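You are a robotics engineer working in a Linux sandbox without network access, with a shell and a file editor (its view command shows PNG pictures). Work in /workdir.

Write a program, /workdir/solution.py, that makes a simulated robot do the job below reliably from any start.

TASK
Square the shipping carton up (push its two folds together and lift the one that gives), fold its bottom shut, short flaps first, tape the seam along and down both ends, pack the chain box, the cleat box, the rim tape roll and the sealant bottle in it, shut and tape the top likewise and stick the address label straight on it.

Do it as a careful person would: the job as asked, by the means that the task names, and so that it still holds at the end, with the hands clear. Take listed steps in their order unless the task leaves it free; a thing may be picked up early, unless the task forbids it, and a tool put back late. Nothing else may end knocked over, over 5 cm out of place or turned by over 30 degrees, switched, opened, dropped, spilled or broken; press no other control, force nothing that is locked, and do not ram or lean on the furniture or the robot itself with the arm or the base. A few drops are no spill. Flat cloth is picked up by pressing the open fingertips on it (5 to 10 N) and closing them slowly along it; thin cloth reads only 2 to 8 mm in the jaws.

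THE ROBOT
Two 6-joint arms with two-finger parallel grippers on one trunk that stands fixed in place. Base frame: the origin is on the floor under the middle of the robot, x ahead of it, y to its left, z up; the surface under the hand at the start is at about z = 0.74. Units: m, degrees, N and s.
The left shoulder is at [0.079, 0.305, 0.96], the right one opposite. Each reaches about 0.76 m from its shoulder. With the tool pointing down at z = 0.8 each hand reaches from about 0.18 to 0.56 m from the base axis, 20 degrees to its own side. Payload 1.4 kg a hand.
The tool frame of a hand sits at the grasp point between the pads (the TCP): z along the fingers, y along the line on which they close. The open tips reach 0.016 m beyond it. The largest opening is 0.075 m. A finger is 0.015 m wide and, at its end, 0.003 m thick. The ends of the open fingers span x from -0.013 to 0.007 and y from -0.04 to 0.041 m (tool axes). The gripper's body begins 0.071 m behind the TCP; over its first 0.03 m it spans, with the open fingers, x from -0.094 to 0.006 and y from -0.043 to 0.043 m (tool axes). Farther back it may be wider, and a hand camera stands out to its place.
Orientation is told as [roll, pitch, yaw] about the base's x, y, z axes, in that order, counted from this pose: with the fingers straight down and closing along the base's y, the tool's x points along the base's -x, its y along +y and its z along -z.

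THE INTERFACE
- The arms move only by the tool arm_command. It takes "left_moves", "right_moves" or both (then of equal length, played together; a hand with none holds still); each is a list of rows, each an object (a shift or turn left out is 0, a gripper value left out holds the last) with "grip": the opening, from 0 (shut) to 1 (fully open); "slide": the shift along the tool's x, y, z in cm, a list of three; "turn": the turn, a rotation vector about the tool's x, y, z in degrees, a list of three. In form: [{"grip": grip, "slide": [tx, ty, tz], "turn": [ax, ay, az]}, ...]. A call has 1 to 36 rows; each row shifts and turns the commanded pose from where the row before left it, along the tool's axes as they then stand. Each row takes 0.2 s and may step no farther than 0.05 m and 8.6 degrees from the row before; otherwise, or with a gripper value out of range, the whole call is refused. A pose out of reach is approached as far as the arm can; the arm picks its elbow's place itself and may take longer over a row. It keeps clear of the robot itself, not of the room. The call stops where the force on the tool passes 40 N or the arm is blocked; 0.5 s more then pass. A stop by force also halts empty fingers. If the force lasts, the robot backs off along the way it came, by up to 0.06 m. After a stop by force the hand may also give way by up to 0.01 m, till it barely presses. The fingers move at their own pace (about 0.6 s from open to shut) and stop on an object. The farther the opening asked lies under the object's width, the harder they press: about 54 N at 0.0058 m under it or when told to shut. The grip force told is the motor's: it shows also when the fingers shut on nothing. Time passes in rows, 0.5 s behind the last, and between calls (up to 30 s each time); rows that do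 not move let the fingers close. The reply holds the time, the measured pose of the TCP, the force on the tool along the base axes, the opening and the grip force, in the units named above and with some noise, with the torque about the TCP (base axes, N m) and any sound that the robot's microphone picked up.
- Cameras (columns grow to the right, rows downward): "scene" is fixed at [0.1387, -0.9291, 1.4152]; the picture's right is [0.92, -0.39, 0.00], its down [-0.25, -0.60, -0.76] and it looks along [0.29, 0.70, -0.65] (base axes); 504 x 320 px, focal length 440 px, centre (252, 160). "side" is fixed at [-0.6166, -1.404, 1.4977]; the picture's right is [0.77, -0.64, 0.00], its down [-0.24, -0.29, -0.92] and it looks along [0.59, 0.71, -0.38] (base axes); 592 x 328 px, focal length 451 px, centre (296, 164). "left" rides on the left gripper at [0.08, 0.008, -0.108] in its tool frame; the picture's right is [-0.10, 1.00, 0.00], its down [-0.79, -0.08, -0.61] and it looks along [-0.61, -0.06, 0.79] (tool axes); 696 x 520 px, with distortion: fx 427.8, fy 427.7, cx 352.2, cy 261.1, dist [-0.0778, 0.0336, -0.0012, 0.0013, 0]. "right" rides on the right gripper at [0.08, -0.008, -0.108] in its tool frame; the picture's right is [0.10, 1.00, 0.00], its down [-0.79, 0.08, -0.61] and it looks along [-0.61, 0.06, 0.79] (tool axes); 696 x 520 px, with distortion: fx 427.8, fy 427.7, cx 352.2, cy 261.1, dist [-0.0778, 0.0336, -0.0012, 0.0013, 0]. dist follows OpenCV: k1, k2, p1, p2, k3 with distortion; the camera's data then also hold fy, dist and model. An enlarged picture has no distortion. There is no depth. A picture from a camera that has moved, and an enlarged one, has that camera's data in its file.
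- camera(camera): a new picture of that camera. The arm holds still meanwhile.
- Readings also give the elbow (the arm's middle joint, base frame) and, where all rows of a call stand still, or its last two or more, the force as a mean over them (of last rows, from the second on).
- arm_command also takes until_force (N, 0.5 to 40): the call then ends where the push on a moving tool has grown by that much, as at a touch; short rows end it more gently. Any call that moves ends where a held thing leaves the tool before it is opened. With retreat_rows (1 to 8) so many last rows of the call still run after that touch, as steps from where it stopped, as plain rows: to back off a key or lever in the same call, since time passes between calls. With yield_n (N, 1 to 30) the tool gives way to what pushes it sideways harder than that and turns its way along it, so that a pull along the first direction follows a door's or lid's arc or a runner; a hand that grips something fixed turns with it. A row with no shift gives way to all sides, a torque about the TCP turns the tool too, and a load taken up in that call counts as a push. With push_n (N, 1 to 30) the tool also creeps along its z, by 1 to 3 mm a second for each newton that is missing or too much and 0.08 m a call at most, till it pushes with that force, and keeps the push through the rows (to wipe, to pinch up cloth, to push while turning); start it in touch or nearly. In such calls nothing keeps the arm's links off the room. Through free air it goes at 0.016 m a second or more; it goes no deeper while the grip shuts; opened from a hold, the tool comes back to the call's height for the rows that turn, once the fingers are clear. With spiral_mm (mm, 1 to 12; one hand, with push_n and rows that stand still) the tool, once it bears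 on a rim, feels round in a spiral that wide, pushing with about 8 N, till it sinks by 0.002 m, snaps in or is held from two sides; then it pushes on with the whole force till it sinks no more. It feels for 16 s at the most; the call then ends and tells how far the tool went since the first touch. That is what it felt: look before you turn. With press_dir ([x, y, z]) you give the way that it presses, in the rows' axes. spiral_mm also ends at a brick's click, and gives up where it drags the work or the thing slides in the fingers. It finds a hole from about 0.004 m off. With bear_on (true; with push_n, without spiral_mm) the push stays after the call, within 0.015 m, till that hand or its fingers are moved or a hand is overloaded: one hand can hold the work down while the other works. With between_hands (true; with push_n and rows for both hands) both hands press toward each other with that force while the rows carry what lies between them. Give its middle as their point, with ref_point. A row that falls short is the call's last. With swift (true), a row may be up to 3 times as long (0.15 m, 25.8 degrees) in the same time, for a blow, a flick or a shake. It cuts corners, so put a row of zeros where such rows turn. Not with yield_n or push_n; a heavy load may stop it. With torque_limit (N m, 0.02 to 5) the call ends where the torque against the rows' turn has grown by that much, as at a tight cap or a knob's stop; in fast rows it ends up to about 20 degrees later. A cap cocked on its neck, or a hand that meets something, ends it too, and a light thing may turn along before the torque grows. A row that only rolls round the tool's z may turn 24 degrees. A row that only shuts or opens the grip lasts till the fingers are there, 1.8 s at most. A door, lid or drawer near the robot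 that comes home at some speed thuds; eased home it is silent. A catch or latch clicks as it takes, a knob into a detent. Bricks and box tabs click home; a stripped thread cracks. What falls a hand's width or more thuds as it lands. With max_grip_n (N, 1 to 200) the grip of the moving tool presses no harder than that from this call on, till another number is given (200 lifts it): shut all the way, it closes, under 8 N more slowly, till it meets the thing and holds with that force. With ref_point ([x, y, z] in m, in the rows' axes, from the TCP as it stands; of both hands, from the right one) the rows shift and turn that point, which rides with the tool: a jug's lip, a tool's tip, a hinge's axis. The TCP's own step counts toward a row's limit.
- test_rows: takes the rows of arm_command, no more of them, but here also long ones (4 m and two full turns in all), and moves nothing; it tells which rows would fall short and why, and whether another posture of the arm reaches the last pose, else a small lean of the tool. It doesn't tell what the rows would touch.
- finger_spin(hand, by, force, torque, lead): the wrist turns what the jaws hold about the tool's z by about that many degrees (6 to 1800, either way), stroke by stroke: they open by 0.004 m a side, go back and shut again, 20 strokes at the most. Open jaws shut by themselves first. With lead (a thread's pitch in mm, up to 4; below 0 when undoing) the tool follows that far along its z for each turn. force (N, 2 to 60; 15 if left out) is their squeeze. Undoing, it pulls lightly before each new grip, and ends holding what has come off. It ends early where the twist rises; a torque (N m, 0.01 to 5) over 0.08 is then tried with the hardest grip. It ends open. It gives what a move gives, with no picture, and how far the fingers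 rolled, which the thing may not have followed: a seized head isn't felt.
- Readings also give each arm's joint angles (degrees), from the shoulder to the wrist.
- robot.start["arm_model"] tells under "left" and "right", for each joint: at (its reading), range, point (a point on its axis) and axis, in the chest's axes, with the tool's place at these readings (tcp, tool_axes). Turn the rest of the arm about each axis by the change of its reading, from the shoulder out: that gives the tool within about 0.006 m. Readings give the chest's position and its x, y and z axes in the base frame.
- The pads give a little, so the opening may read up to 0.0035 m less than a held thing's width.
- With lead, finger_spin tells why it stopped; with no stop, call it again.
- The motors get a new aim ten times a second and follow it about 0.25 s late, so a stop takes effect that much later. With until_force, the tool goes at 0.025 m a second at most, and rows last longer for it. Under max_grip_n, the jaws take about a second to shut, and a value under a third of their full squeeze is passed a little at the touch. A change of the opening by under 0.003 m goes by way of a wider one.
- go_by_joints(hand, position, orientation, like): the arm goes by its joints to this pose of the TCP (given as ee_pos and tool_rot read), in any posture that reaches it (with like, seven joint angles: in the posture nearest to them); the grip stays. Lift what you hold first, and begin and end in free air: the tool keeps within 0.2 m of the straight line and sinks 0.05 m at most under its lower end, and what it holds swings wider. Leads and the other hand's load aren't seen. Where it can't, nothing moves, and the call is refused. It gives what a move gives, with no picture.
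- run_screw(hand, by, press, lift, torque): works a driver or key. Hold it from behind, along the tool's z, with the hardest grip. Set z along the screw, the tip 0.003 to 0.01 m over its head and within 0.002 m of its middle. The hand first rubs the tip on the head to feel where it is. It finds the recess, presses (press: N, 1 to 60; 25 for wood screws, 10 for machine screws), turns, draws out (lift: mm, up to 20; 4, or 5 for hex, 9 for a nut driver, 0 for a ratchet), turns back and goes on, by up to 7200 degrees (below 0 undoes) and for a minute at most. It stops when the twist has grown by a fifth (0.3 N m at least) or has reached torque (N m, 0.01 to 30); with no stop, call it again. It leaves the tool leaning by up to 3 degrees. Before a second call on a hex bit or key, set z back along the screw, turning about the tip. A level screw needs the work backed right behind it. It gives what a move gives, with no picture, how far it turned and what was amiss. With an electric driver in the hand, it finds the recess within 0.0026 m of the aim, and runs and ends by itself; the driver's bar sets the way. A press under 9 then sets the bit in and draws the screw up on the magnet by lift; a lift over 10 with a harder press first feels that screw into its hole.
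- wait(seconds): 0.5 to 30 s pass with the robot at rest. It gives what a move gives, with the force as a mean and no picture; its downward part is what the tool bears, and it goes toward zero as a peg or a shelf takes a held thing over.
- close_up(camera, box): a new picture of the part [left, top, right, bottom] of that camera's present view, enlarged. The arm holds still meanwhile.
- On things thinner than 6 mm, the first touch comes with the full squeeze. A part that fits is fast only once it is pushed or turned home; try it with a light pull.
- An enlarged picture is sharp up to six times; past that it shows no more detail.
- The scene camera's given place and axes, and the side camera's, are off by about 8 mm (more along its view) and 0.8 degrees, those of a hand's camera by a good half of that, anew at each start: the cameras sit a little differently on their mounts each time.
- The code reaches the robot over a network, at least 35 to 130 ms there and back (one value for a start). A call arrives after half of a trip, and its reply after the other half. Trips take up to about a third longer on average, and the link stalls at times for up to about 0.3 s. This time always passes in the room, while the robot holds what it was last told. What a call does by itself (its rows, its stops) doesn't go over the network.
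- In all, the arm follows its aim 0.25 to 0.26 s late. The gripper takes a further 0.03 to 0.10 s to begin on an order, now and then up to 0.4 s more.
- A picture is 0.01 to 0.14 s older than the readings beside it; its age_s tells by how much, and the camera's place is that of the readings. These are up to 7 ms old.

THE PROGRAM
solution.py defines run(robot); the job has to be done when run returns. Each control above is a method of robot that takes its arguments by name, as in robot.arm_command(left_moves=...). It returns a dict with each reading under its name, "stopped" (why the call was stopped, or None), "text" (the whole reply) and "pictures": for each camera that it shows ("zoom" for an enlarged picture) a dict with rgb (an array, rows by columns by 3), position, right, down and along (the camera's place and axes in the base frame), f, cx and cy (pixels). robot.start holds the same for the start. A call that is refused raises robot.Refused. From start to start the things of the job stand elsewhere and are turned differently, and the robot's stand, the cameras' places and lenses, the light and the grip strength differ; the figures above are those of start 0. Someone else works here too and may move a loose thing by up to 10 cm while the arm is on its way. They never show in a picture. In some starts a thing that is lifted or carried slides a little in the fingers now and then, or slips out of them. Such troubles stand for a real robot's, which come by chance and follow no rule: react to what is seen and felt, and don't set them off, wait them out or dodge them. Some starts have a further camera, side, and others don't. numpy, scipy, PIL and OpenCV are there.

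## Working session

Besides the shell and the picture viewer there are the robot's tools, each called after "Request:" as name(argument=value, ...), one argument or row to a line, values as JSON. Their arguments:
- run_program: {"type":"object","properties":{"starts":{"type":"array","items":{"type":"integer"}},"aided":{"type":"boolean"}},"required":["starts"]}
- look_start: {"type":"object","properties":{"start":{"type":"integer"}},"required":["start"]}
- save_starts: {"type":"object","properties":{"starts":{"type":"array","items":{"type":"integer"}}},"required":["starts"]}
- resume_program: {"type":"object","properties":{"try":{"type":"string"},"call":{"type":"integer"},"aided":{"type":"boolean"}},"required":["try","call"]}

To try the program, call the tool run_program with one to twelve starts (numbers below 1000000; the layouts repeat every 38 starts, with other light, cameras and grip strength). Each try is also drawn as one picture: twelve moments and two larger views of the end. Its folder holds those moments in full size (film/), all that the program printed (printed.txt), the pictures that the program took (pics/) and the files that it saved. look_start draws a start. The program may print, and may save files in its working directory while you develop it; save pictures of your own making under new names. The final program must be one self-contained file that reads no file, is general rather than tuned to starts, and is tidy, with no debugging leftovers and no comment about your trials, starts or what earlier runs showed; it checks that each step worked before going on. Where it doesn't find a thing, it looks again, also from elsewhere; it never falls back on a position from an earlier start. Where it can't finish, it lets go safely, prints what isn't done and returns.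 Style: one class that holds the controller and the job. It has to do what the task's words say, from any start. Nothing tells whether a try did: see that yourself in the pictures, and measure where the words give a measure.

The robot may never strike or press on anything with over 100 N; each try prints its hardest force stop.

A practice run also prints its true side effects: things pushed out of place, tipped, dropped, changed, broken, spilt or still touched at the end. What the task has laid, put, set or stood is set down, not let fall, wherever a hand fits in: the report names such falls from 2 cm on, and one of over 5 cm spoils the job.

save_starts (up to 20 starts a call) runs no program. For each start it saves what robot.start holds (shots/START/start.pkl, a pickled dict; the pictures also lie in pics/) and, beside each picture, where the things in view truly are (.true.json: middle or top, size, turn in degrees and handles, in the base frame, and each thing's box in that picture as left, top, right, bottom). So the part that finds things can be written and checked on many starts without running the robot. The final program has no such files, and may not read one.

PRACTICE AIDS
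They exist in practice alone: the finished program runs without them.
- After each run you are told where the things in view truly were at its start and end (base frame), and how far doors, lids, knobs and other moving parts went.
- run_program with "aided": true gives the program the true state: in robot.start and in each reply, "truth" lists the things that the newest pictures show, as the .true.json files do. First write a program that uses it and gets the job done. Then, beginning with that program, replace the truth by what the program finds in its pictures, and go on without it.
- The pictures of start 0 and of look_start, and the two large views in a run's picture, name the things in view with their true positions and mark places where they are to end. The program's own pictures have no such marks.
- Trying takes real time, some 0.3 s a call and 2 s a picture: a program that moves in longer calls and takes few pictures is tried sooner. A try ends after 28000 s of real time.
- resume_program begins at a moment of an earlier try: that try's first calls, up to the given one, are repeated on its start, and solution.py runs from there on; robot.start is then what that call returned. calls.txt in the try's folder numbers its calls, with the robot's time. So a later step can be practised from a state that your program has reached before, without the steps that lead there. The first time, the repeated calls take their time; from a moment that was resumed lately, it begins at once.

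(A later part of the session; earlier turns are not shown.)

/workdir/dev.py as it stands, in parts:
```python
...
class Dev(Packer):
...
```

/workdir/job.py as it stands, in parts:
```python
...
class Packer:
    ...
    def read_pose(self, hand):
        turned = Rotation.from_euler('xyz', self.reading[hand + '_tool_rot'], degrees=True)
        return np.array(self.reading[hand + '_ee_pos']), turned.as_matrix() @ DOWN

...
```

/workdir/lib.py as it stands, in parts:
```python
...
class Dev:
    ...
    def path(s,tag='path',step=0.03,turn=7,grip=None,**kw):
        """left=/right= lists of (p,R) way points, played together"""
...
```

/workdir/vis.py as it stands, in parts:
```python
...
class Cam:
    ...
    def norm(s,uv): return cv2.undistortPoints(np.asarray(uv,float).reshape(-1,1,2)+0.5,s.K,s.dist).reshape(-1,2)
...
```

```bash
cd /workdir && ls && wc -l job.py dev.py && cat dev.py && cat solution.py
```

```text
L.sh
__pycache__
dev.py
e1.py
ed.py
geo.py
job.py
kin.py
l.sh
last.sh
lib.py
lib2.py
log.txt
mont.py
off.py
ov.sh
pics
py
runs
s.sh
shots
show.sh
solution.py
start0
study1.py
study2.py
study3.py
study4.py
tmp
trace.txt
vis.py
  1990 job.py
   174 dev.py
  2164 total
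"""practice wrapper: logging, truth, resume"""
import os; os.environ['OMP_NUM_THREADS']=os.environ['OPENBLAS_NUM_THREADS']='1'
import sys,time,pickle,traceback,copy; sys.path.insert(0,'/workdir')
from job import *
import job
cv2.setNumThreads(1)
np.set_printoptions(precision=3,suppress=True,linewidth=200)
_log=open('log.txt','w')
_tr=open('trace.txt','w')
def trace(*a): _tr.write(' '.join(str(x) for x in a)+'\n'); _tr.flush()
def log(*a): _log.write(' '.join(str(x) for x in a)+'\n'); _log.flush(); trace(*a)
job.print=log
def loads(path):
    out=[]
    with open(path,'rb') as f:
        while True:
            try: out.append(pickle.load(f))
            except EOFError: return out
def dump(name,x):
    with open(name,'ab') as f: pickle.dump(x,f)
mm=lambda v:np.round(np.asarray(v)*1000).astype(int).tolist()
class Dev(Packer):
    spoil=None; loud=(); first=0; last=99; tries=4
    def __init__(s,robot,resume=None,**kw):
        s.truth={}; s.now={}; s.n=0; s.index=0; s.step=''
        super().__init__(robot)
        if resume:
            name,f,*new=resume; s.__dict__.update(pickle.load(open(f'/workdir/runs/{name}/state{f}.pkl','rb'))); s.first=(new or [f])[0]
            if s.gun_home is None: s.gun_home=s.things.get('tape gun')
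            if s.former is None and 'carton' in s.things: s.former=s.things['carton'].copy()
            log('resumed',s.t,robot.start.get('t'))
        s.t0=time.time(); s.__dict__.update(kw); s.learn(robot.start); pickle.dump(robot.start,open('start.pkl','wb'))
    def learn(s,r):
        if 'truth' in r:
            s.now={t['name'].replace('shipping carton ',''):t for t in r['truth']}; s.truth.update(s.now)
    def call(s,control,**kw):
        prev={k:v for k,v in s.reading.items() if k not in('pictures','truth')}; r=super().call(control,**kw); s.n+=1; s.learn(r)
        if r.get('stopped') and 'left the tool' not in r['stopped']: log('   STOP',r['text'].replace('\n',' | ')[:900],*[(h,mm(s.read_pose(h)[0]),np.round(inverse(h,*s.read_pose(h))[0])) for h in HANDS]); dump('stops.pkl',(s.n,control,kw,{k:v for k,v in r.items() if k not in('pictures','truth')},prev,s.sent))
        if control=='go_by_joints': log('   resync',kw['hand'],r.get('stopped'))
        return r
    def steps(s): s.index=s.first; return super().steps()[s.first:s.last+1]
    def attempt(s,title,step):
        s.t=s.reading['t']; s.step=title
        pickle.dump({k:v for k,v in s.__dict__.items() if k not in('robot','reading','now','loud','last','tries','fits','spoil')},open(f'state{s.index}.pkl','wb'))
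        log('== %d %s [call %d, t %.0f, real %.0f, cpu %.0f]'%(s.index,title,s.n,s.t,time.time()-s.t0,time.process_time())); count=[0]
        def wrapped():
            count[0]+=1
            if count[0]>s.tries: raise SystemExit
            try: step()
            except MISHAPS as e: log('   !! TROUBLE',type(e).__name__ if not isinstance(e,Trouble) else '',[f'{f.name}:{f.lineno}' for f in traceback.extract_tb(e.__traceback__) if 'job.py' in f.filename]); s.report('at',HANDS); s.angles(); raise
        ok=super().attempt(title,wrapped); s.angles(); s.index+=1
        if s.index>s.last: s.t=s.reading['t']; pickle.dump({k:v for k,v in s.__dict__.items() if k not in('robot','reading','now','loud','last','tries','fits','spoil')},open(f'state{s.index}.pkl','wb')); log('== end call',s.n)
        return ok
    def let_go(s):
        try: super().let_go()
        except Trouble as e: log('   !! LET_GO',e,[f'{f.name}:{f.lineno}' for f in traceback.extract_tb(e.__traceback__) if 'job.py' in f.filename]); raise
    def run(s):
        try: super().run()
        except SystemExit: log('gave up')
        except Exception: log(traceback.format_exc())
        import resource; log('finished t %.0f real %.0f cpu %.0f mem %d'%(s.reading['t'],time.time()-s.t0,time.process_time(),resource.getrusage(0).ru_maxrss//1024))
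    def line(s,tag,hands):
        t='   [%d] %s'%(s.n,tag)
        for h in hands:
            p,R=s.pose(h); g=s.goal[h]
            t+=' |%s %s e%s a%.0f F%s'%(h[0],mm(p),mm(p-g[0]),np.linalg.norm(turn_between(R,g[1])),np.round(s.felt(h)).astype(int).tolist())+(' w%.0f'%(s.opening(h)*1000) if s.opening(h)>.0005 else '')
        for l in s.reading.get('text','').split('\n'):
            if l and not l.startswith(('t:','left_','right_','chest','left joints','right joints','stops so far','stopped in')): t+=' // '+l[:90]
        return t.replace(', ',' ')
    def report(s,tag,hands): log(s.line(tag,hands))
    def move(s,ways,*a,**kw):
        super().move(ways,*a,**kw); f=sys._getframe(1); names=[]
        while f.f_code.co_name in('go','shift','travel','move','settle','roll','lead','unrolls','hop','take_round','rest','push','<listcomp>'): names.append(f.f_code.co_name); f=f.f_back
        fn=f.f_code.co_name
        if 'rest' in names or fn=='peer': return
        if s.spoil and s.spoil(s,fn,f): s.spoil=None; raise Trouble('spoilt on purpose')
        if fn=='lay_strip' and s.load['right'][0]>4 and 'right' in ways: return s.gun()
        g=lambda *ks:' '+' '.join('%s%.0f'%(k[0],s.now[k]['now']) for k in ks if k in s.now)
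        end='top' if s.index>7 else 'bottom'
        trace(s.line(fn+':%d'%f.f_lineno,ways)+(g('right wall') if fn in('open_up','bend_over') else g(*[k+' '+end+' flap' for k in('left','right','back','front')]) if fn in('fold','hold_down') else ''))
    def angles(s):
        t=' '.join('%s=%.0f'%(k[0]+k.split()[1][0].upper(),v['now']) for k,v in sorted(s.now.items(),key=lambda a:a[0].split()[1:]+a[0].split()[:1]) if 'now' in v and k.split()[0] in('left','right','front','back'))
        c=s.now.get('shipping carton'); log('       ',t,c and (mm(c['centre']),c['yaw'],c['tilt']))
    def view_of(s,camera,picture):
        v=super().view_of(camera,picture); v.n=s.n
        if s.n: dump('views.pkl',(s.n,camera,{k:x for k,x in picture.items() if k!='rgb'},{k:x for k,x in s.reading.items() if k not in('pictures','truth')}))
        return v
    def refine(s,*a,**k):
        r=super().refine(*a,**k); s.fits=getattr(s,'fits',[])[-20:]+[r]
        f=sys._getframe(1).f_code.co_name
        if f=='<genexpr>' and sys._getframe(2).f_code.co_name=='glance' and (r.share>.5 or (a[1]==s.things[a[0]]).all()): f='glance'
        if f in('glance','check_unmoved','check'):
            s.note(a[0],a[3],[a[1]],()); s.show(f,r,len(a[3]))
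        return r
    offset=NONE
    def versus(s,name,pose):
        t=s.truth.get({'tape gun':'red tape gun','flat carton':'shipping carton','carton':'shipping carton','loose label':'address label'}.get(name,name))
        if not t: return ''
        if name=='carton':
            A=axes_of(pose); d=min((pose[:3]+A@(k*SHORT*(Y*cos(pose[7])+X*sin(pose[7]))+Z*(pose[6]+WALL/2)+Y*pose[8]/2)-t['centre'] for k in(1,-1)),key=np.linalg.norm)
        else: d=pose[:3]-t['centre']
        return 'err %s %.1f'%(mm(d-s.offset),0 if name in ROUND else wrap(pose[3]-t['yaw'],180))+(' tilt %s'%t['tilt'] if t.get('tilt') and name!='carton' else '')
    def note(s,name,views,guesses,a):
        dump('finds.pkl',dict(n=s.n,name=name,views=[(v.n,v.camera) for v in views],guesses=guesses,args=a,things=copy.deepcopy(s.things),errors=dict(s.errors),mount=s.mount,fixtures=s.fixtures,truth=s.truth))
    def show(s,tag,f,n):
        pose=f.pose
        log(('   [%d] %s %s %dv %.2f/%d u%.1f %s %.0f %s %s'%(s.n,tag,f.name,n,f.share,f.visible,1000*f.unsure,mm(pose[:3]),pose[3],np.round(pose[7:]*np.r_[1,1000,1,1,1,1]).astype(int).tolist() if f.name=='carton' else 'TIPPED%s'%pose[4:] if f.name in GOODS and pose[4:].any() else '',s.versus(f.name,pose))).replace(', ',' '))
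    def find(s,name,views,guesses,*a):
        s.fits=[]; s.note(name,views,guesses,a); ok=super().find(name,views,guesses,*a)
        s.show('found' if ok else 'MISSED',max(s.fits,key=lambda f:f.worth),len(views)); s.fits=[]
        return ok
    def calibrate(s,*a):
        f=super().calibrate(*a); s.show('calib',f,len(a[1])); return f
    def recalibrate(s,*a):
        super().recalibrate(*a)
        if 'shipping carton' in s.truth: s.offset=(s.things['flat carton'][:3]-s.truth['shipping carton']['centre'])*[1,1,0]
        log('   recalib',mm(s.offset),*[np.round(s.errors[h][[0,1,2,3,4,5,12,13,14]],1).tolist() for h in HANDS]); log('   ',*[k.split()[-2 if 'box' in k else -1]+s.versus(k,p)[3:].replace(', ',' ') for k,p in s.things.items()])
    def map_table(s,v):
        super().map_table(v); log('   front %.3f'%s.front); cv2.imwrite('bare.png',np.clip(s.bare[::-1,::-1]*4000,0,255).astype(np.uint8))
    def take(s,g):
        log('   take',g.hand,g.name,mm(g.pose[0]),'open',mm(g.opening),'worth %.1f'%g.worth); super().take(g)
    def put(s,hand,point,*a,**kw):
        log('   put',hand,s.held[hand].name,mm(point)); super().put(hand,point,*a,**kw)
    def shows_inside(s,name):
        def tracer(f,ev,arg):
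            if f.f_code.co_name!='shows_inside' or 'job.py' not in f.f_code.co_filename: return None
            if ev=='return' and 'window' in f.f_locals:
                L=f.f_locals; v=L['view']; k=(np.linalg.norm(L['place'][0]-L['floor'].mean(0))/v.focal[0])**2*1e6
                top,seam=s.carton; w=lambda t:mm((np.array(t['centre'])+s.offset-np.r_[top[:2],TABLE])@np.column_stack([heading(seam),heading(seam-90),Z]))
                log(('   [%d] inside %s %s %dv %s | %s'%(s.n,name,arg,len(L['views']),[int(k*((colour_map(v,SHAPES[g][0])>.3)&(L['window']*v.free>0)).sum()) for g in GOODS],
                    ' '.join('%s%s %.0f/%s'%(g[:2],w(s.now[g]),wrap(s.now[g]['yaw']-seam,180),s.now[g].get('tilt',0)) for g in GOODS if g in s.now and max(np.abs(w(s.now[g])))<110))).replace(', ',' '))
            return tracer
        sys.settrace(tracer)
        try: return super().shows_inside(name)
        finally: sys.settrace(None)
    def true_roller(s):
        g=s.now.get('red tape gun')
        if not g: return None
        c=np.array(g['centre']); h=np.array(g['handles'][0]); G0=s.pose('right')[1]@GUN_HOLD.T
        gz=G0[:,2]; v=h-c; v=unit(v-gz*(v@gz)); gx=turn(gz,-np.degrees(np.arctan2(.017,.09)))@-v
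        return c+np.column_stack([gx,cross(gz,gx),gz])@ROLLER+s.offset
    def gun(s):
        r=s.true_roller(); top,seam=s.carton; f=lambda p:mm([(p-top)@heading(seam),(p-top)@heading(seam-90),p[2]-top[2]]); F=s.felt('right')
        trace(('   [%d] roller goal %s read %s true %s F %s %s'%(s.n,f(s.goal['right'][0]),f(s.pose('right')[0]),None if r is None else f(r),np.round([F@heading(seam),F@heading(seam-90),F[2]]).astype(int).tolist(),''.join(l[6:] for l in s.reading['text'].split('\n') if 'heard' in l))).replace(', ',' ')+' L%.0f'%(1000*np.linalg.norm(s.sent['left'][0]-s.read_pose('left')[0])))
    def taped(s):
        def tracer(f,ev,arg):
            if f.f_code.co_name!='taped' or 'job.py' not in f.f_code.co_filename: return None
            if ev=='return' and 'seen' in f.f_locals: L=f.f_locals; log('   tape',''.join('#' if a else 'x' if b else '.' for a,b in zip(L['shown'],L['seen'])))
            return tracer
        sys.settrace(tracer)
        try: return super().taped()
        finally: sys.settrace(None)
    def sight_roller(s):
        def tracer(f,ev,arg):
            if f.f_code.co_name!='sight_roller' or 'job.py' not in f.f_code.co_filename: return None
            if ev=='return' and 'off' in f.f_locals:
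                L=f.f_locals; log('   [%d] sight match %.2f seen %s off %s edge %s slit %.2f at %s'%(s.n,L['match']/L['band'].var()/L['band'].size,mm(L['seen']),mm(L['off']),mm(L['up'][L['edge']]),L['slit'].max(),mm(L['middle']))); s.gun()
                cv2.imwrite('sight%d.png'%s.n,sample(L['view'].rgb,L['spots'])[...,::-1])
            return tracer
        sys.settrace(tracer)
        try: return super().sight_roller()
        finally: sys.settrace(None)

def layout(robot):
    import json,glob
    c=[t for t in robot.start['truth'] if t['name']=='shipping carton'][0]['centre']
    def d(n):
        t=[t for t in json.load(open(f'/workdir/shots/{n}/pics/000_scene.true.json'))['things'] if t['name']=='shipping carton'][0]
        return np.linalg.norm(np.array(t['centre'])-c)
    return min(range(38),key=d)

def which(robot,*options):
    t=robot.start['t']
    return min(options,key=lambda o:abs(pickle.load(open(f'/workdir/runs/{o[0]}/state{o[1]}.pkl','rb'))['t']-t))
import sys; sys.path.insert(0,'/workdir')
from dev import *
def run(robot):
    Dev(robot,tries=4).run()
```

```bash
cd /workdir && diff tmp/job_082.py job.py | head -400; cat tmp/dry.py
```

```text
82a83,86
> # Where and how the left hand holds the carton (see brace): clear of the gun as it passes, then behind it and near the seam.
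> BRACES = ((0.03, 0.056, (-35, -40, 0), 12), (-0.012, 0.022, (-38, -47, 0), 11.5))
> # The height, pitch and roll at which it can lie: on its plate, on the rim of its roll or on its roller.
> GUN_POSTURES = ((0.029, 0, 0), (0.05, -21.6, -90), (0.046, -6.8, 90))
359c363,367
<     """The poses in which one of the goods may lie at a place."""
---
>     """The poses in which a thing may lie at a place."""
>     if name == 'tape gun':
>         return [np.r_[pose[:2], TABLE + height, pose[3], tilts] for height, *tilts in GUN_POSTURES]
>     if name not in GOODS:
>         return [pose]
529c537
<             rows[hand][0]['grip'] = opening
---
>             rows[hand][0]['grip'] = min(opening, 1)
984c992
<         guesses, views = guesses or (postures(name, self.things[name]) if name in GOODS else [self.things[name]]), []
---
>         guesses, views = guesses or postures(name, self.things[name]), []
1592,1594c1600,1620
<     def fetch_gun(self):
<         """Takes the gun in whatever way the hand can, and lays it at home or else better than it lay; tells whether that could be done."""
<         lying, options = self.things['tape gun'], []
---
>     def topplings(self, standing):
>         """Ways to take the gun that stands on its edge by its roll, and to tip it in the yard so that it comes to lie on its plate."""
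>         balls, others = standing[:3] + GUN_BALLS[:, :3] @ axes_of(standing).T, self.obstacles('tape gun')
>         boxes, middle, body = stack([*zip(*others), *bounds('tape gun', standing)[-2:]]), balls[3], hand_balls(SPAN)
>         for lean, camera, cant, behind in itertools.product(range(-48, 49, 8), (0, 180), (0, -16, 16), (0, 0.022)):
>             hold = tool(standing[3], lean, 0, camera)
>             held, axes = middle - hold[:, 2] * 0.018 - heading(standing[3]) * behind, turn(heading(standing[3]), cant) @ hold
>             at, way = held + (axes[:, 2] - hold[:, 2]) * 0.018, axes[:, 2] * 0.08
>             cargo = np.c_[(balls - held) @ hold + TIP, GUN_BALLS[:, 3]]
>             grasp = SimpleNamespace(hand='right', name='tape gun', pose=(at, axes), home=None, way=way, width=0.054, opening=SPAN, play=SPAN,
>                                     squeeze=200, cargo=cargo, load=(4.5, cargo[3, :3]))
>             worth = min(self.fit('right', [(at, axes), (at - way, axes), (at + Z * 0.06, axes)], body, boxes), 3)
>             for yaw in range(-140, 191, 30) if worth > -4 else []:
>                 tipped = turn(Z, yaw) @ turn(X, -np.sign(standing[5]) * 42) @ turn(Z, -standing[3])
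>                 roll = np.r_[(self.gun_yard(yaw)[:3] + tipped @ (middle - standing[:3]))[:2], TABLE + 0.018 + (middle[2] - TABLE) * cos(42)]
>                 point, axes = roll + tipped @ (held - middle), tipped @ hold
>                 if self.fit('right', [(point + by, axes) for by in (NONE, Z * 0.06, -axes[:, 2] * 0.08)], body, others) > 0:
>                     yield worth - abs(cant) / 16 - abs(lean) / 60 - behind * 40 - abs(yaw - 40) / 60, grasp, (point, axes)
> 
>     def carryings(self, lying):
>         """Ways to take the gun that lies on its plate by its handle, and to lay it at home or else in the yard."""
1602c1628,1633
<                     options.append((worth + min(there.worth, 3) / 3 - cost, grasp, there))
---
>                     yield worth + min(there.worth, 3) / 3 - cost, grasp, there.pose
> 
>     def fetch_gun(self):
>         """Takes the gun in whatever way the hand can, and lays it better than it lay; tells whether that could be done."""
>         pose = self.things['tape gun']
>         options = list(self.topplings(pose) if pose[5] else self.carryings(pose))
1604,1605c1635,1636
<             _, grasp, there = max(options, key=lambda option: option[0])
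<             grasp.home = there.pose
---
>             _, grasp, home = max(options, key=lambda option: option[0])
>             grasp.home = home
1612,1614c1643,1646
<         for _ in range(4):
<             grasp, home = self.working_grasp(self.look_for('tape gun')), self.working_grasp(self.gun_home)
<             if grasp.worth > min(home.worth, 2) - 3:
---
>         for _ in range(5):
>             pose = self.look_for('tape gun')
>             grasp, home = self.working_grasp(pose), self.working_grasp(self.gun_home)
>             if grasp.worth > min(home.worth, 2) - 3 and not pose[5]:
1627c1659
<             if np.linalg.norm(off[:2]) < 0.04 and abs(wrap(off[3])) < 25:
---
>             if np.linalg.norm(off[:2]) < 0.04 and abs(wrap(off[3])) < 25 and not off[5]:
1651,1652c1683,1684
<     def brace(self):
<         """Holds the shut carton down with a fingertip of the left hand, beside the seam."""
---
>     def brace(self, along, aside, lean, force):
>         """Holds the shut carton down with a fingertip of the left hand, this far along and beside the seam."""
1654c1686,1687
<         at, axes = top + Z * 0.009 + heading(seam - 90) * 0.056 + heading(seam) * 0.055, tool(seam, -32, -41, 10)
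---
>         at, axes = top + Z * 0.009 + heading(seam) * along + heading(seam - 90) * aside, tool(seam, *lean)
>         self.lift_off('left')
1656c1689,1690
<         self.move({'left': [(at, axes), (at, axes, -Z * 13)]}, step=0.006)
---
>         self.move({'left': [(at, axes), (at, axes, -Z * force)]}, step=0.006)
>         return self.goal['left']
1688c1722
<                 self.move({'right': [(at + face + stray, axes, force)], 'left': [(*hold[:2], hold[2] - way * 0.6 * max(force @ way, 0))]},
---
>                 self.move({'right': [(at + face + stray, axes, force)], 'left': [(*hold[:2], hold[2] - way * max(0.6 * force @ way, -2))]},
1755,1757c1789
<         self.lift_off('left')
<         self.brace()
<         hold, self.heard = self.goal['left'], ''
---
>         hold, self.heard = self.brace(*BRACES[0]), ''
1759a1792
>         hold = self.brace(*BRACES[1])
from off import *
import job,traceback
SC=pickle.load(open('tmp/scene.pkl','rb'))
def shift_of(st):
    g=SC[st]['gun']; d=np.round((g[:2]-[.505,-.58])/.05)*.05
    return np.r_[{16:(0,0),24:(-.05,-.05)}.get(st,d),0]
class Dry(Packer):
    def __init__(s,st):
        S=pickle.load(open(f'shots/{st}/start.pkl','rb')); s.st=st
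        super().__init__(SimpleNamespace(start=S,Refused=ValueError)); s.reading=dict(S); s.notes={}; s.title=''; s.carries=[]; s.rows=0; s.wid=None
        s.lenses={c:s.view_of(c,S['pictures'][c]) for c in HANDS}
    def call(s,control,**kw):
        s.heard+='rip'
        for h in HANDS:
            p,R=s.goal[h][:2]; s.reading[h+'_ee_pos']=p-R@s.point[h]; s.reading[h+'_tool_rot']=Rotation.from_matrix(R@DOWN).as_euler('xyz',degrees=True)
            for r in kw.get(h+'_moves',[]):
                if 'grip' in r: s.reading[h+'_grip_width']=max(r['grip']*.075,s.wid or 0); assert 0<=r['grip']<=1,r
        s.rows+=max(len(kw.get(h+'_moves',[])) for h in HANDS)+2.5
        s.reading['t']=s.rows*.2; s.reading['stopped']=None; s.reading['text']=''; return s.reading
    def grip(s,h,o,*a):
        f=sys._getframe(1); s.wid=f.f_locals['grasp'].width if f.f_code.co_name=='take' else 0
        super().grip(h,o,*a); s.wid=None
    def note(s,k,v,lim):
        if v<lim and v<s.notes.get((s.title,k),99): s.notes[s.title,k]=v
    def aim(s,h,p,R,F):
        f=sys._getframe(2)
        while f.f_code.co_name in('go','shift','move','<dictcomp>','push','roll','lead','unrolls','hop','settle'): f=f.f_back
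        q,m=s.solve(h,p,R); s.note(h[0]+"J%d@%s"%(1+np.minimum(q-LOW,HIGH-q).argmin(),f.f_code.co_name),m,2)
        L,b=s.levers(h,q); s.note(h[0]+'trail',-np.abs(np.degrees((L@F+b)/STIFFNESS)).max(),-13.5)
        balls=s.balls(h,q,s.body(h))
        for k,pose in s.things.items():
            if 'carton' in k or k==s.target: continue
            s.note(h[0]+'-'+k.split()[-1 if 'tape' in k else 0]+'@%d'%f.f_lineno,box_gaps(balls,stack(bounds(k,pose))).min()*1000,2)
        return super().aim(h,p,R,F)
    target=None
    def picture(s,h): return SimpleNamespace(camera=h,joints=s.joints(h))
    def overviews(s,p): return []
    def find(s,name,views,guesses,*a):
        s.things[name]=guesses[0].copy(); s.target=name; s.lost.discard(name)
        if name=='carton':
            for k,pose in s.things.items():
                if k!='carton':
                    cs=solids('carton',guesses[0])[0]; cs=np.vstack([cs,(cs[:,None]+cs[None]).reshape(-1,3)/2])
                    s.note('carton-'+k,box_gaps(np.insert(cs,3,0,axis=1),stack(bounds(k,pose))).min()*1000,12)
        return True
    def check_unmoved(s,n): pass
    def taped(s): return True
    def sight_roller(s): s.travel('right',*s.gun_at(-.117,.04,15)); return np.zeros(3)
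    def shows_inside(s,n): return np.linalg.norm((s.things[n]-s.things['carton'][:6])[:2])<.1
    def glance(s,n,h): return lambda p,R:(p,R)
    def nudge(s,f,by): s.carries.append('nudge%+.2f'%by); super().nudge(f,by)
    def joints(s,h): return inverse(h,*s.read_pose(h))[0]
    def take(s,g): s.target=g.name; super().take(g)
    def put(s,h,point,axes,over=.06,*a,**kw):
        g=s.held[h]; s.target=g.name
        s.carries.append(h[0]+g.name[:2]+('' if over>.1 else '%.0f'%(wrap(azimuth(axes[:,1])+90-s.gun_home[3])) if g.name=='tape gun' else '(%.2f,%.2f)'%tuple(point[:2]))); super().put(h,point,axes,over,*a)
    def survey(s):
        T=things(s.st); d=shift_of(s.st); c=T['shipping carton']
        s.things={'flat carton':np.r_[c['centre'][:2],TABLE,c['yaw'],0,0,2],'card':np.r_[d+[.6825,-.24,TABLE],0,-60,0],'tape gun':SC[s.st]['gun']}
        for k in (*GOODS,'address label'): s.things[k]=np.r_[T[k]['centre'],T[k]['yaw'],0,0]
        s.fixtures+=bounds('card',s.things['card']+np.r_[Y*.72,NONE]); s.front=.25+d[0]; s.gun_home=s.things['tape gun']
        cells=block(np.arange(0,1,CELL),np.arange(-.8,.8,CELL),[TABLE]).reshape(200,-1,3)-d
        bad=((abs(cells[...,0]-.5)<.055)&(abs(cells[...,1]-.345)<.065))|((cells[...,1]>.43)&(cells[...,0]>.42))
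        s.bare=cv2.distanceTransform((~bad).astype(np.uint8),cv2.DIST_L2,5)*CELL
        f=s.things['flat carton']; u,v=heading(f[3]),heading(f[3]+90); gaps=[]
        for th in (90,135):
            pts=np.array([f[:3]-u*.105+v*b+(u*cos(th)+Z*sin(th))*a for a in np.linspace(0,.15,16) for b in np.linspace(-.128,.128,15)])
            gaps.append(box_gaps(np.insert(pts,3,0,axis=1),stack(bounds('address label',s.things['address label']))).min()*1000)
    last=99
    def steps(s): return super().steps()[:s.last+1]
    def attempt(s,title,step):
        s.title=''.join(w[0] for w in title.split()) if len(title)>16 else title
        try: step(); return True
        except Trouble as e: s.notes[s.title,str(e)+str([f.lineno for f in traceback.extract_tb(e.__traceback__)[1:]])]=0; return False
if __name__=='__main__':
    job.print=lambda *a:None; Dry.last=int(sys.argv.pop(1))
    for st in map(int,sys.argv[1:]):
        t=time.time(); D=Dry(st); D.run()
        print(st,'%.0fs cpu %.0fs sim'%(time.time()-t,D.rows*.2),' '.join(D.carries),'|','; '.join('%s:%s %.0f'%(*k,v) for k,v in D.notes.items()),flush=True)
```

```bash
cd /workdir && sed -n '/^    def working_grasp/,/^    def stick_label/p' job.py | head -300; ./py tmp/dry.py 15 24
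```

```text
    def working_grasp(self, pose):
        return max((self.gun_grasp(pose, twist=twist) for twist in range(0, 25, 4)), key=lambda grasp: min(grasp.worth, 2))

    def gun_yard(self, yaw):
        """A pose of the gun that is well inside the table and well within reach."""
        return np.array([max(self.front + 0.12, 0.39), -0.47, TABLE + 0.029, yaw, 0, 0])

    def pass_yard(self):
        """Carries the gun, level and low, to where it is swung up and down, for it can be picked up again from there."""
        point, axes = self.gun_grasp(self.gun_yard(60)).pose
        self.travel('right', point + Z * 0.07 + axes @ (self.point['right'] - TIP), axes)

    def topplings(self, standing):
        """Ways to take the gun that stands on its edge by its roll, and to tip it in the yard so that it comes to lie on its plate."""
        balls, others = standing[:3] + GUN_BALLS[:, :3] @ axes_of(standing).T, self.obstacles('tape gun')
        boxes, middle, body = stack([*zip(*others), *bounds('tape gun', standing)[-2:]]), balls[3], hand_balls(SPAN)
        for lean, camera, cant, behind in itertools.product(range(-48, 49, 8), (0, 180), (0, -16, 16), (0, 0.022)):
            hold = tool(standing[3], lean, 0, camera)
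            held, axes = middle - hold[:, 2] * 0.018 - heading(standing[3]) * behind, turn(heading(standing[3]), cant) @ hold
            at, way = held + (axes[:, 2] - hold[:, 2]) * 0.018, axes[:, 2] * 0.08
            cargo = np.c_[(balls - held) @ hold + TIP, GUN_BALLS[:, 3]]
            grasp = SimpleNamespace(hand='right', name='tape gun', pose=(at, axes), home=None, way=way, width=0.054, opening=SPAN, play=SPAN,
                                    squeeze=200, cargo=cargo, load=(4.5, cargo[3, :3]))
            worth = min(self.fit('right', [(at, axes), (at - way, axes), (at + Z * 0.06, axes)], body, boxes), 3)
            for yaw in range(-140, 191, 30) if worth > -4 else []:
                tipped = turn(Z, yaw) @ turn(X, -np.sign(standing[5]) * 42) @ turn(Z, -standing[3])
                roll = np.r_[(self.gun_yard(yaw)[:3] + tipped @ (middle - standing[:3]))[:2], TABLE + 0.018 + (middle[2] - TABLE) * cos(42)]
                point, axes = roll + tipped @ (held - middle), tipped @ hold
                if self.fit('right', [(point + by, axes) for by in (NONE, Z * 0.06, -axes[:, 2] * 0.08)], body, others) > 0:
                    yield worth - abs(cant) / 16 - abs(lean) / 60 - behind * 40 - abs(yaw - 40) / 60, grasp, (point, axes)

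    def carryings(self, lying):
        """Ways to take the gun that lies on its plate by its handle, and to lay it at home or else in the yard."""
        places = [(0, self.gun_home), *((2 + abs(yaw - 40) / 30, self.gun_yard(yaw)) for yaw in range(-110, 221, 30))]
        for style in GUN_STYLES:
            worth, grasp = max(((min(grasp.worth, 3) - (abs(twist) + 2 * abs(cant)) / 40, grasp) for twist in (0, -25, 25)
                                for cant in (0, -15, 15, -30, 30) for grasp in [self.gun_grasp(lying, *style, twist, cant)]), key=lambda pair: pair[0])
            for cost, pose in places:
                there = self.gun_grasp(pose, *style, 12 * (not cost))
                if min(grasp.worth, there.worth) > -1:
                    yield worth + min(there.worth, 3) / 3 - cost, grasp, there.pose

    def fetch_gun(self):
        """Takes the gun in whatever way the hand can, and lays it better than it lay; tells whether that could be done."""
        pose = self.things['tape gun']
        options = list(self.topplings(pose) if pose[5] else self.carryings(pose))
        if options:
            _, grasp, home = max(options, key=lambda option: option[0])
            grasp.home = home
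            self.take(grasp)
            self.put_back('right')
        return bool(options)

    def take_gun(self):
        self.work_with('right', TIP)
        for _ in range(5):
            pose = self.look_for('tape gun')
            grasp, home = self.working_grasp(pose), self.working_grasp(self.gun_home)
            if grasp.worth > min(home.worth, 2) - 3 and not pose[5]:
                grasp.home = home.pose
                self.take(grasp)
                self.pass_yard()
                return self.work_with('right', (ROLLER - GUN_GRASP) @ GUN_HOLD)
            if not self.fetch_gun():
                break
        raise Trouble('the tape gun lies out of reach')

    def tidy_gun(self):
        """Sees to it that the gun lies where it was found; tells whether it does."""
        for _ in range(4):
            off = self.look_for('tape gun') - self.gun_home
            if np.linalg.norm(off[:2]) < 0.04 and abs(wrap(off[3])) < 25 and not off[5]:
                return True
            if not self.fetch_gun():
                break
        return False

    def gun_at(self, along, up, tilt):
        """Pose of the roller over the seam, from the middle of the carton's top; the handle leads by tilt."""
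        top, seam = self.carton
        way = heading(seam)
        x, y = -Z * cos(tilt) - way * sin(tilt), Z * sin(tilt) - way * cos(tilt)
        return top + Z * up + way * along, np.column_stack([x, y, cross(x, y)]) @ GUN_HOLD

    def hold_down(self):
        """Presses both long flaps shut with the open fingers of the left hand, toward the far end of the seam."""
        top, seam = self.carton
        at, axes = top + Z * 0.008 + heading(seam) * 0.05, tool(seam, -40, 0, 0)
        self.travel('left', at + Z * 0.07, axes, grip=0.7)
        self.move({'left': [(at + Z * up, axes, -(Z + heading(seam) / 7) * force) for up, force in ((0.03, 0), (0.016, 5), (0.008, 9), (0, 14))]},
                  step=0.005)
        if self.pose('left')[0][2] > at[2] + 0.012:
            raise Trouble('the long flaps do not lie flat')
        self.things['carton'][11:] = 90

    def brace(self, along, aside, lean, force):
        """Holds the shut carton down with a fingertip of the left hand, this far along and beside the seam."""
        top, seam = self.carton
        at, axes = top + Z * 0.009 + heading(seam) * along + heading(seam - 90) * aside, tool(seam, *lean)
        self.lift_off('left')
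        self.travel('left', at + Z * 0.025, axes, grip=0)
        self.move({'left': [(at, axes), (at, axes, -Z * force)]}, step=0.006)
        return self.goal['left']

    def lift_off(self, hand):
        at, axes = self.pose(hand)
        self.move({hand: [(at, axes), (at + Z * 0.035, axes)]}, step=0.01)

    def sight_roller(self):
        """Shows the roller to the camera of the hand that holds the flaps, and gives how far it is read to be from where it is seen."""
        top, seam = self.carton
        self.travel('right', *self.gun_at(-LONG - ROLLER_RADIUS, 0.04, 15))
        self.settle('right')
        view, aside = self.picture('left'), heading(seam - 90)
        across, up = np.arange(-0.06, 0.06, 0.0005), np.arange(0.07, -0.03, -0.0005)
        spots = pixels(view, self.camera_place(view), top - heading(seam) * LONG + across[:, None] * aside + up[:, None, None] * Z)
        band = np.pad(np.ones((20, 100), np.float32), ((0, 10), (8, 8)))
        _, match, _, (left, row) = cv2.minMaxLoc(cv2.matchTemplate(sample(colour_map(view, 'orange'), spots), band, cv2.TM_CCOEFF))
        edge = 146 + gaussian_filter1d(sample(colour_map(view, 'brown'), spots)[:, 70:170].mean(1), 1.5, order=1)[146:160].argmax()
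        shade = np.log(sample(view.rgb, spots)[edge + 5:edge + 17].mean((0, 2)) + 5)
        slit = (gaussian_filter1d(shade, 8) - gaussian_filter1d(shade, 1.5))[80:160]
        middle = across[80 + slit.argmax()] * (slit.max() > 0.1)
        seen = [across[left + 58] - middle, up[row + 20] - up[edge] + ROLLER_RADIUS]
        off = np.array([aside, Z]) @ (self.pose('right')[0] - top) - seen
        if match < 0.4 * band.var() * band.size or np.abs(off).max() > 0.025:
            raise Trouble('the tape gun does not sit in the hand as it should')
        return off @ [aside, Z]

    def lay_strip(self):
        """Tapes the seam from half way up the near end to half way down the far end, while the left hand holds the carton."""
        def lead(along, up, tilt, force=NONE, within=1.):
            """Leads the roller on, and learns from where it gets to where the carton's faces are and how the arm strays."""
            (at, axes), normal = self.gun_at(along, up, tilt), unit(force) if force.any() else NONE
            for _ in range(4):
                self.move({'right': [(at + face + stray, axes, force)], 'left': [(*hold[:2], hold[2] - way * max(0.6 * force @ way, -2))]},
                          step=0.004)
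                miss = self.pose('right')[0] - at - face
                sunk = miss @ normal
                miss -= normal * sunk
                if np.linalg.norm(miss) > 0.035:
                    raise Trouble('the tape gun is caught')
                face[:] += normal * np.clip(sunk, -0.006, 0.006) * (np.linalg.norm(miss) < 0.015 and within == 1)
                stray[:] = np.clip(stray - normal * (stray @ normal) - 0.6 * miss, -0.015, 0.015)
                if np.linalg.norm(miss - aside * (miss @ aside)) < within:
                    break

        def roll(length, press=1., within=1., tilt=None):
            """Presses the roller on at this length of the tape's way from the seam's middle, or else holds it just clear of that spot."""
            side, down, tilt = np.sign(length), abs(length) - edge, tilt or blend(GUN_TILTS, length)[0]
            off = ROLLER_RADIUS + 0.005 * (not press)
            if down > 0:
                lead(side * (edge + off), BOARD / 2 - down, tilt, -way * side * 5 * press, within)
            else:
                lead(length, BOARD / 2 + off, tilt, -Z * 7 * press, within)

        def unrolls(*lengths):
            """Rolls through these lengths, and tells whether tape has been heard to come off the roll."""
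            for length in lengths:
                roll(length)
            if 'snap' in self.heard:
                raise Trouble('the tape has torn')
            return 'rip' in self.heard

        def hop(start, end):
            """Goes round a corner in the air, for a roller that pressed there would be thrown off."""
            roll(start, 0)
            lead(np.sign(start) * (edge + ROLLER_RADIUS + 0.007), BOARD / 2 + ROLLER_RADIUS + 0.006, blend(GUN_TILTS, start)[0])
            roll(end, 0, 0.004)
            self.heard = ''
            roll(end, 0.5, 0.004)

        def take_round(corner):
            """Rolls up to a corner, lands beyond it and rolls back toward it till the tape follows."""
            for skip in (0.004, 0.002, 0.0005):
                roll(corner - skip, 1, 0.003)
                hop(corner - skip, corner + 0.016)
                for beyond in (0.016, 0.01, skip + 0.001):
                    if unrolls(corner + beyond):
                        break
                self.heard = ''
                if unrolls(corner + 0.026, corner + 0.046):
                    return
                hop(corner + 0.046, corner - 0.025)
            raise Trouble('the tape does not follow round the corner')

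        way, aside, edge = heading(self.carton[1]), heading(self.carton[1] - 90), LONG + BOARD / 2
        self.take_gun()
        self.hold_down()
        hold, face, stray = self.goal['left'], self.sight_roller(), np.zeros(3)
        at, axes = self.gun_at(-edge - ROLLER_RADIUS - 0.025, -0.044, 15)
        self.travel('right', at + face, axes)
        self.heard = ''
        for _ in range(3):
            roll(-edge - 0.045, 0, 0.004)
            if unrolls(-edge - 0.045, -edge - 0.027, -edge - 0.009):
                break
            roll(-edge - 0.009, 0)
        else:
            raise Trouble('the tape does not stick')
        take_round(-edge)
        roll(-0.04)
        hold, self.heard = self.brace(*BRACES[0]), ''
        if not unrolls(0, 0.035, 0.07):
            raise Trouble('the tape does not follow the roller')
        hold = self.brace(*BRACES[1])
        take_round(edge)
        roll(edge + 0.053, 1, 0.005)
        for tilt in (35, 27, 20):
            if 'snap' not in self.heard:
                roll(edge + 0.053, tilt=tilt)
        self.strips += 1
        self.go('right', *self.gun_at(edge + 0.05, -0.04, 25), step=0.008)
        self.lift_off('left')
        self.rest('left')
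        self.pass_yard()
        self.put_back('right')

    def taped(self):
        """Whether the tape, which is redder than the board beside it or else glares, shows along the shut seam and on both ends."""
        if min(self.look_at_carton()[11:]) < 75 or self.things['carton'][5]:
            return False
        top, seam = self.carton
        strip = np.array([[along, 0, 0.002] for along in np.linspace(-0.085, 0.085, 12)]
                         + [[side * (LONG + 0.002), 0, -down] for side in (-1, 1) for down in (0.018, 0.03)])
        normals = np.array([Z] * 12 + [-X, -X, X, X]) @ turn(Z, seam).T
        points, views, shown, seen = top + strip @ turn(Z, seam).T, [], False, False
        for hand, leg in (('right', 13), ('left', 15)):
            self.rest(HANDS[hand == 'left'])
            wall = points[leg] + block([0], (-0.055, 0, 0.055), (0.01, -0.01, -0.03)) @ turn(Z, seam).T
            views += self.peer(hand, np.vstack([points[5], wall]), views, facing=normals[leg])
        for view in views + self.overviews(solids('carton', self.things['carton'])[0]):
            place = self.camera_place(view)
            spots = pixels(view, place, points[:, None] + np.outer((0, -0.052, 0.052), heading(seam - 90)))
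            rays = place[0] - points
            facing = ((rays * normals).sum(1) > 0.2 * np.linalg.norm(rays, axis=1)) & (sample(view.free, spots) > 250).all(1)
            red, light = (sample(cv2.blur(image.astype(np.float32), (3, 3)), spots) for image in (view.tint[0], view.rgb[..., 2]))
            shown |= facing & ((red[:, 0] > red[:, 1:].mean(1) + 0.05) | (light[:, 0] > 1.1 * light[:, 1:].max(1)))
            seen |= facing
        return not (seen & ~shown).any()

    def tape(self):
        """Lays strips till one covers the seam and both ends."""
        while not self.strips or not self.taped():
            if self.strips == 3:
                self.undone.append('tape a seam all the way')
                break
            self.ready(4)
            self.lay_strip()
        if not self.tidy_gun():
            self.undone.append('put the tape gun back in its place')
        self.strips = 0

    # ---- the label ----

    @property
    def label_place(self):
        top, seam = self.carton
        return top + Z * 0.0015 + heading(seam - 90) * 0.037

    def peel_label(self):
        """Lifts the label's loose end with the lower finger, pinches it and peels it off; notes the way to lay it on."""
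        def ways(slant, pitch, side):
            peel, lay = (frame(on * cos(pitch) - Z * sin(pitch), cross(on, Z) * side) @ turn(Y, slant) for on in (ahead, -way))
            peel = [(fed[:3] - ahead * back + Z * up, peel) for back, up in (*REACHING, (CREASE + PINCH * cos(pitch), PINCH * sin(pitch)), *PEELING)]
            lay = [(place + way * along + Z * up, lay) for along, up in LAYING]
            room = min(self.fit('left', peel[:3], hand_balls(0.03), boxes), self.fit('left', peel[4:] + lay, hand_balls(0), boxes), 7)
            return room - abs(slant) / 20 - abs(pitch - 35) / 4 + self.failures * self.random.random(), peel, lay

        self.ready(4)
        fed = self.look_for('address label', swing=60)
        ahead, way, place = heading(fed[3] + 90), heading(self.carton[1]), self.label_place
        boxes = stack([*zip(*self.obstacles('address label')), bounds('address label', fed)[1]])
        _, peel, lay = max(itertools.starmap(ways, itertools.product(range(-45, 46, 9), range(28, 57, 7), (1, -1))), key=lambda option: option[0])
        self.travel('left', *peel[0], grip=0.4)
        shifted = self.glance('address label', 'left')
        peel = [shifted(*pose) for pose in peel]
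        self.go('left', *peel[1], step=0.008)
        self.settle('left')
        if np.linalg.norm(self.pose('left')[0] - peel[1][0]) > 0.007:
            raise Trouble('the left hand does not get to the label')
        self.move({'left': [(*pose, self.goal['left'][2]) for pose in peel[2:4]]}, step=0.004)
        self.settle('left')
        self.grip('left', 0.14)
        self.laying = lay
        self.grip('left', 0)
        self.move({'left': peel[4:]}, step=0.005)

    def lay_label(self):
        """Lays the label along the seam on one flap; the right hand holds it down while the left one lets go."""
        if not self.laying:
            self.peel_label()
        seam, place = self.carton[1], self.label_place
        way = heading(seam)
        self.cargo['left'] = np.array([[*(TIP + Z * 0.03), 0.045], [*(TIP + Z * 0.06), 0.045]])
        self.travel('left', *self.laying[0])
        self.cargo['left'] = np.zeros((0, 4))
        self.settle('left')
        self.move({'left': [(*pose, self.goal['left'][2]) for pose in self.laying[1:]]}, step=0.004)
        self.laying = None
        dabbing = tool(seam, *DABBING)
24 58s cpu 1379s sim lri(0.24,0.02) lse(0.24,0.12) lcl(0.31,0.28) nudge+0.03 rta0 lch(0.35,0.12) rch lcl(0.33,0.06) rcl rri rse rta0 | 
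```

```bash
cd /workdir && python3 - <<'E'
s=open('dev.py').read()
a="""+' L%.0f'%(1000*np.linalg.norm(s.sent['left'][0]-s.read_pose('left')[0])))"""
b="""+' L%.0f'%(1000*np.linalg.norm(s.sent['left'][0]-s.read_pose('left')[0]))+(' C%s %.1f/%s'%(f(np.array(s.now['shipping carton']['centre'])+s.offset)[:2],s.now['shipping carton']['yaw'],s.now['shipping carton'].get('tilt')) if 'shipping carton' in s.now else ''))"""
assert a in s
open('dev.py','w').write(s.replace(a,b))
E
cat > solution.py <<'E'
import sys; sys.path.insert(0,'/workdir')
from dev import *
def run(robot):
    Dev(robot,tries=4,last=6).run()
E
cp job.py tmp/job_083.py; cat ov.sh; cat tmp/cp.py
```

```text
#!/bin/bash
for d in runs/$1_start*; do echo "-- ${d#*start}" $(grep -h '  tape' $d/log.txt | awk '{print $2}'); grep -h 'Trying\|Error\|LET_GO\|Not done\|gave' $d/log.txt | sed 's/the arms stopped: stopped in row [0-9]* //; s/; the commanded pose.*//; s/Trying to //' | cut -c1-150; done
import pickle,glob,numpy as np,os
for run in ('079','080','082'):
  for a,b in ((6,7),(14,15)):
    o=[]
    for r in sorted(glob.glob(f'runs/{run}_*')):
        if os.path.exists(f'{r}/state{b}.pkl'):
            c,d=(pickle.load(open(f'{r}/state{i}.pkl','rb'))['things']['carton'] for i in (a,b))
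            w=np.array([np.cos(np.radians(c[3])),np.sin(np.radians(c[3]))]); m=(d[:2]-c[:2])*1000
            o.append('%.0f,%.0f,%.0f°'%(m@w,m@[w[1],-w[0]],d[3]-c[3]))
    print(run,a,' '.join(o))
```

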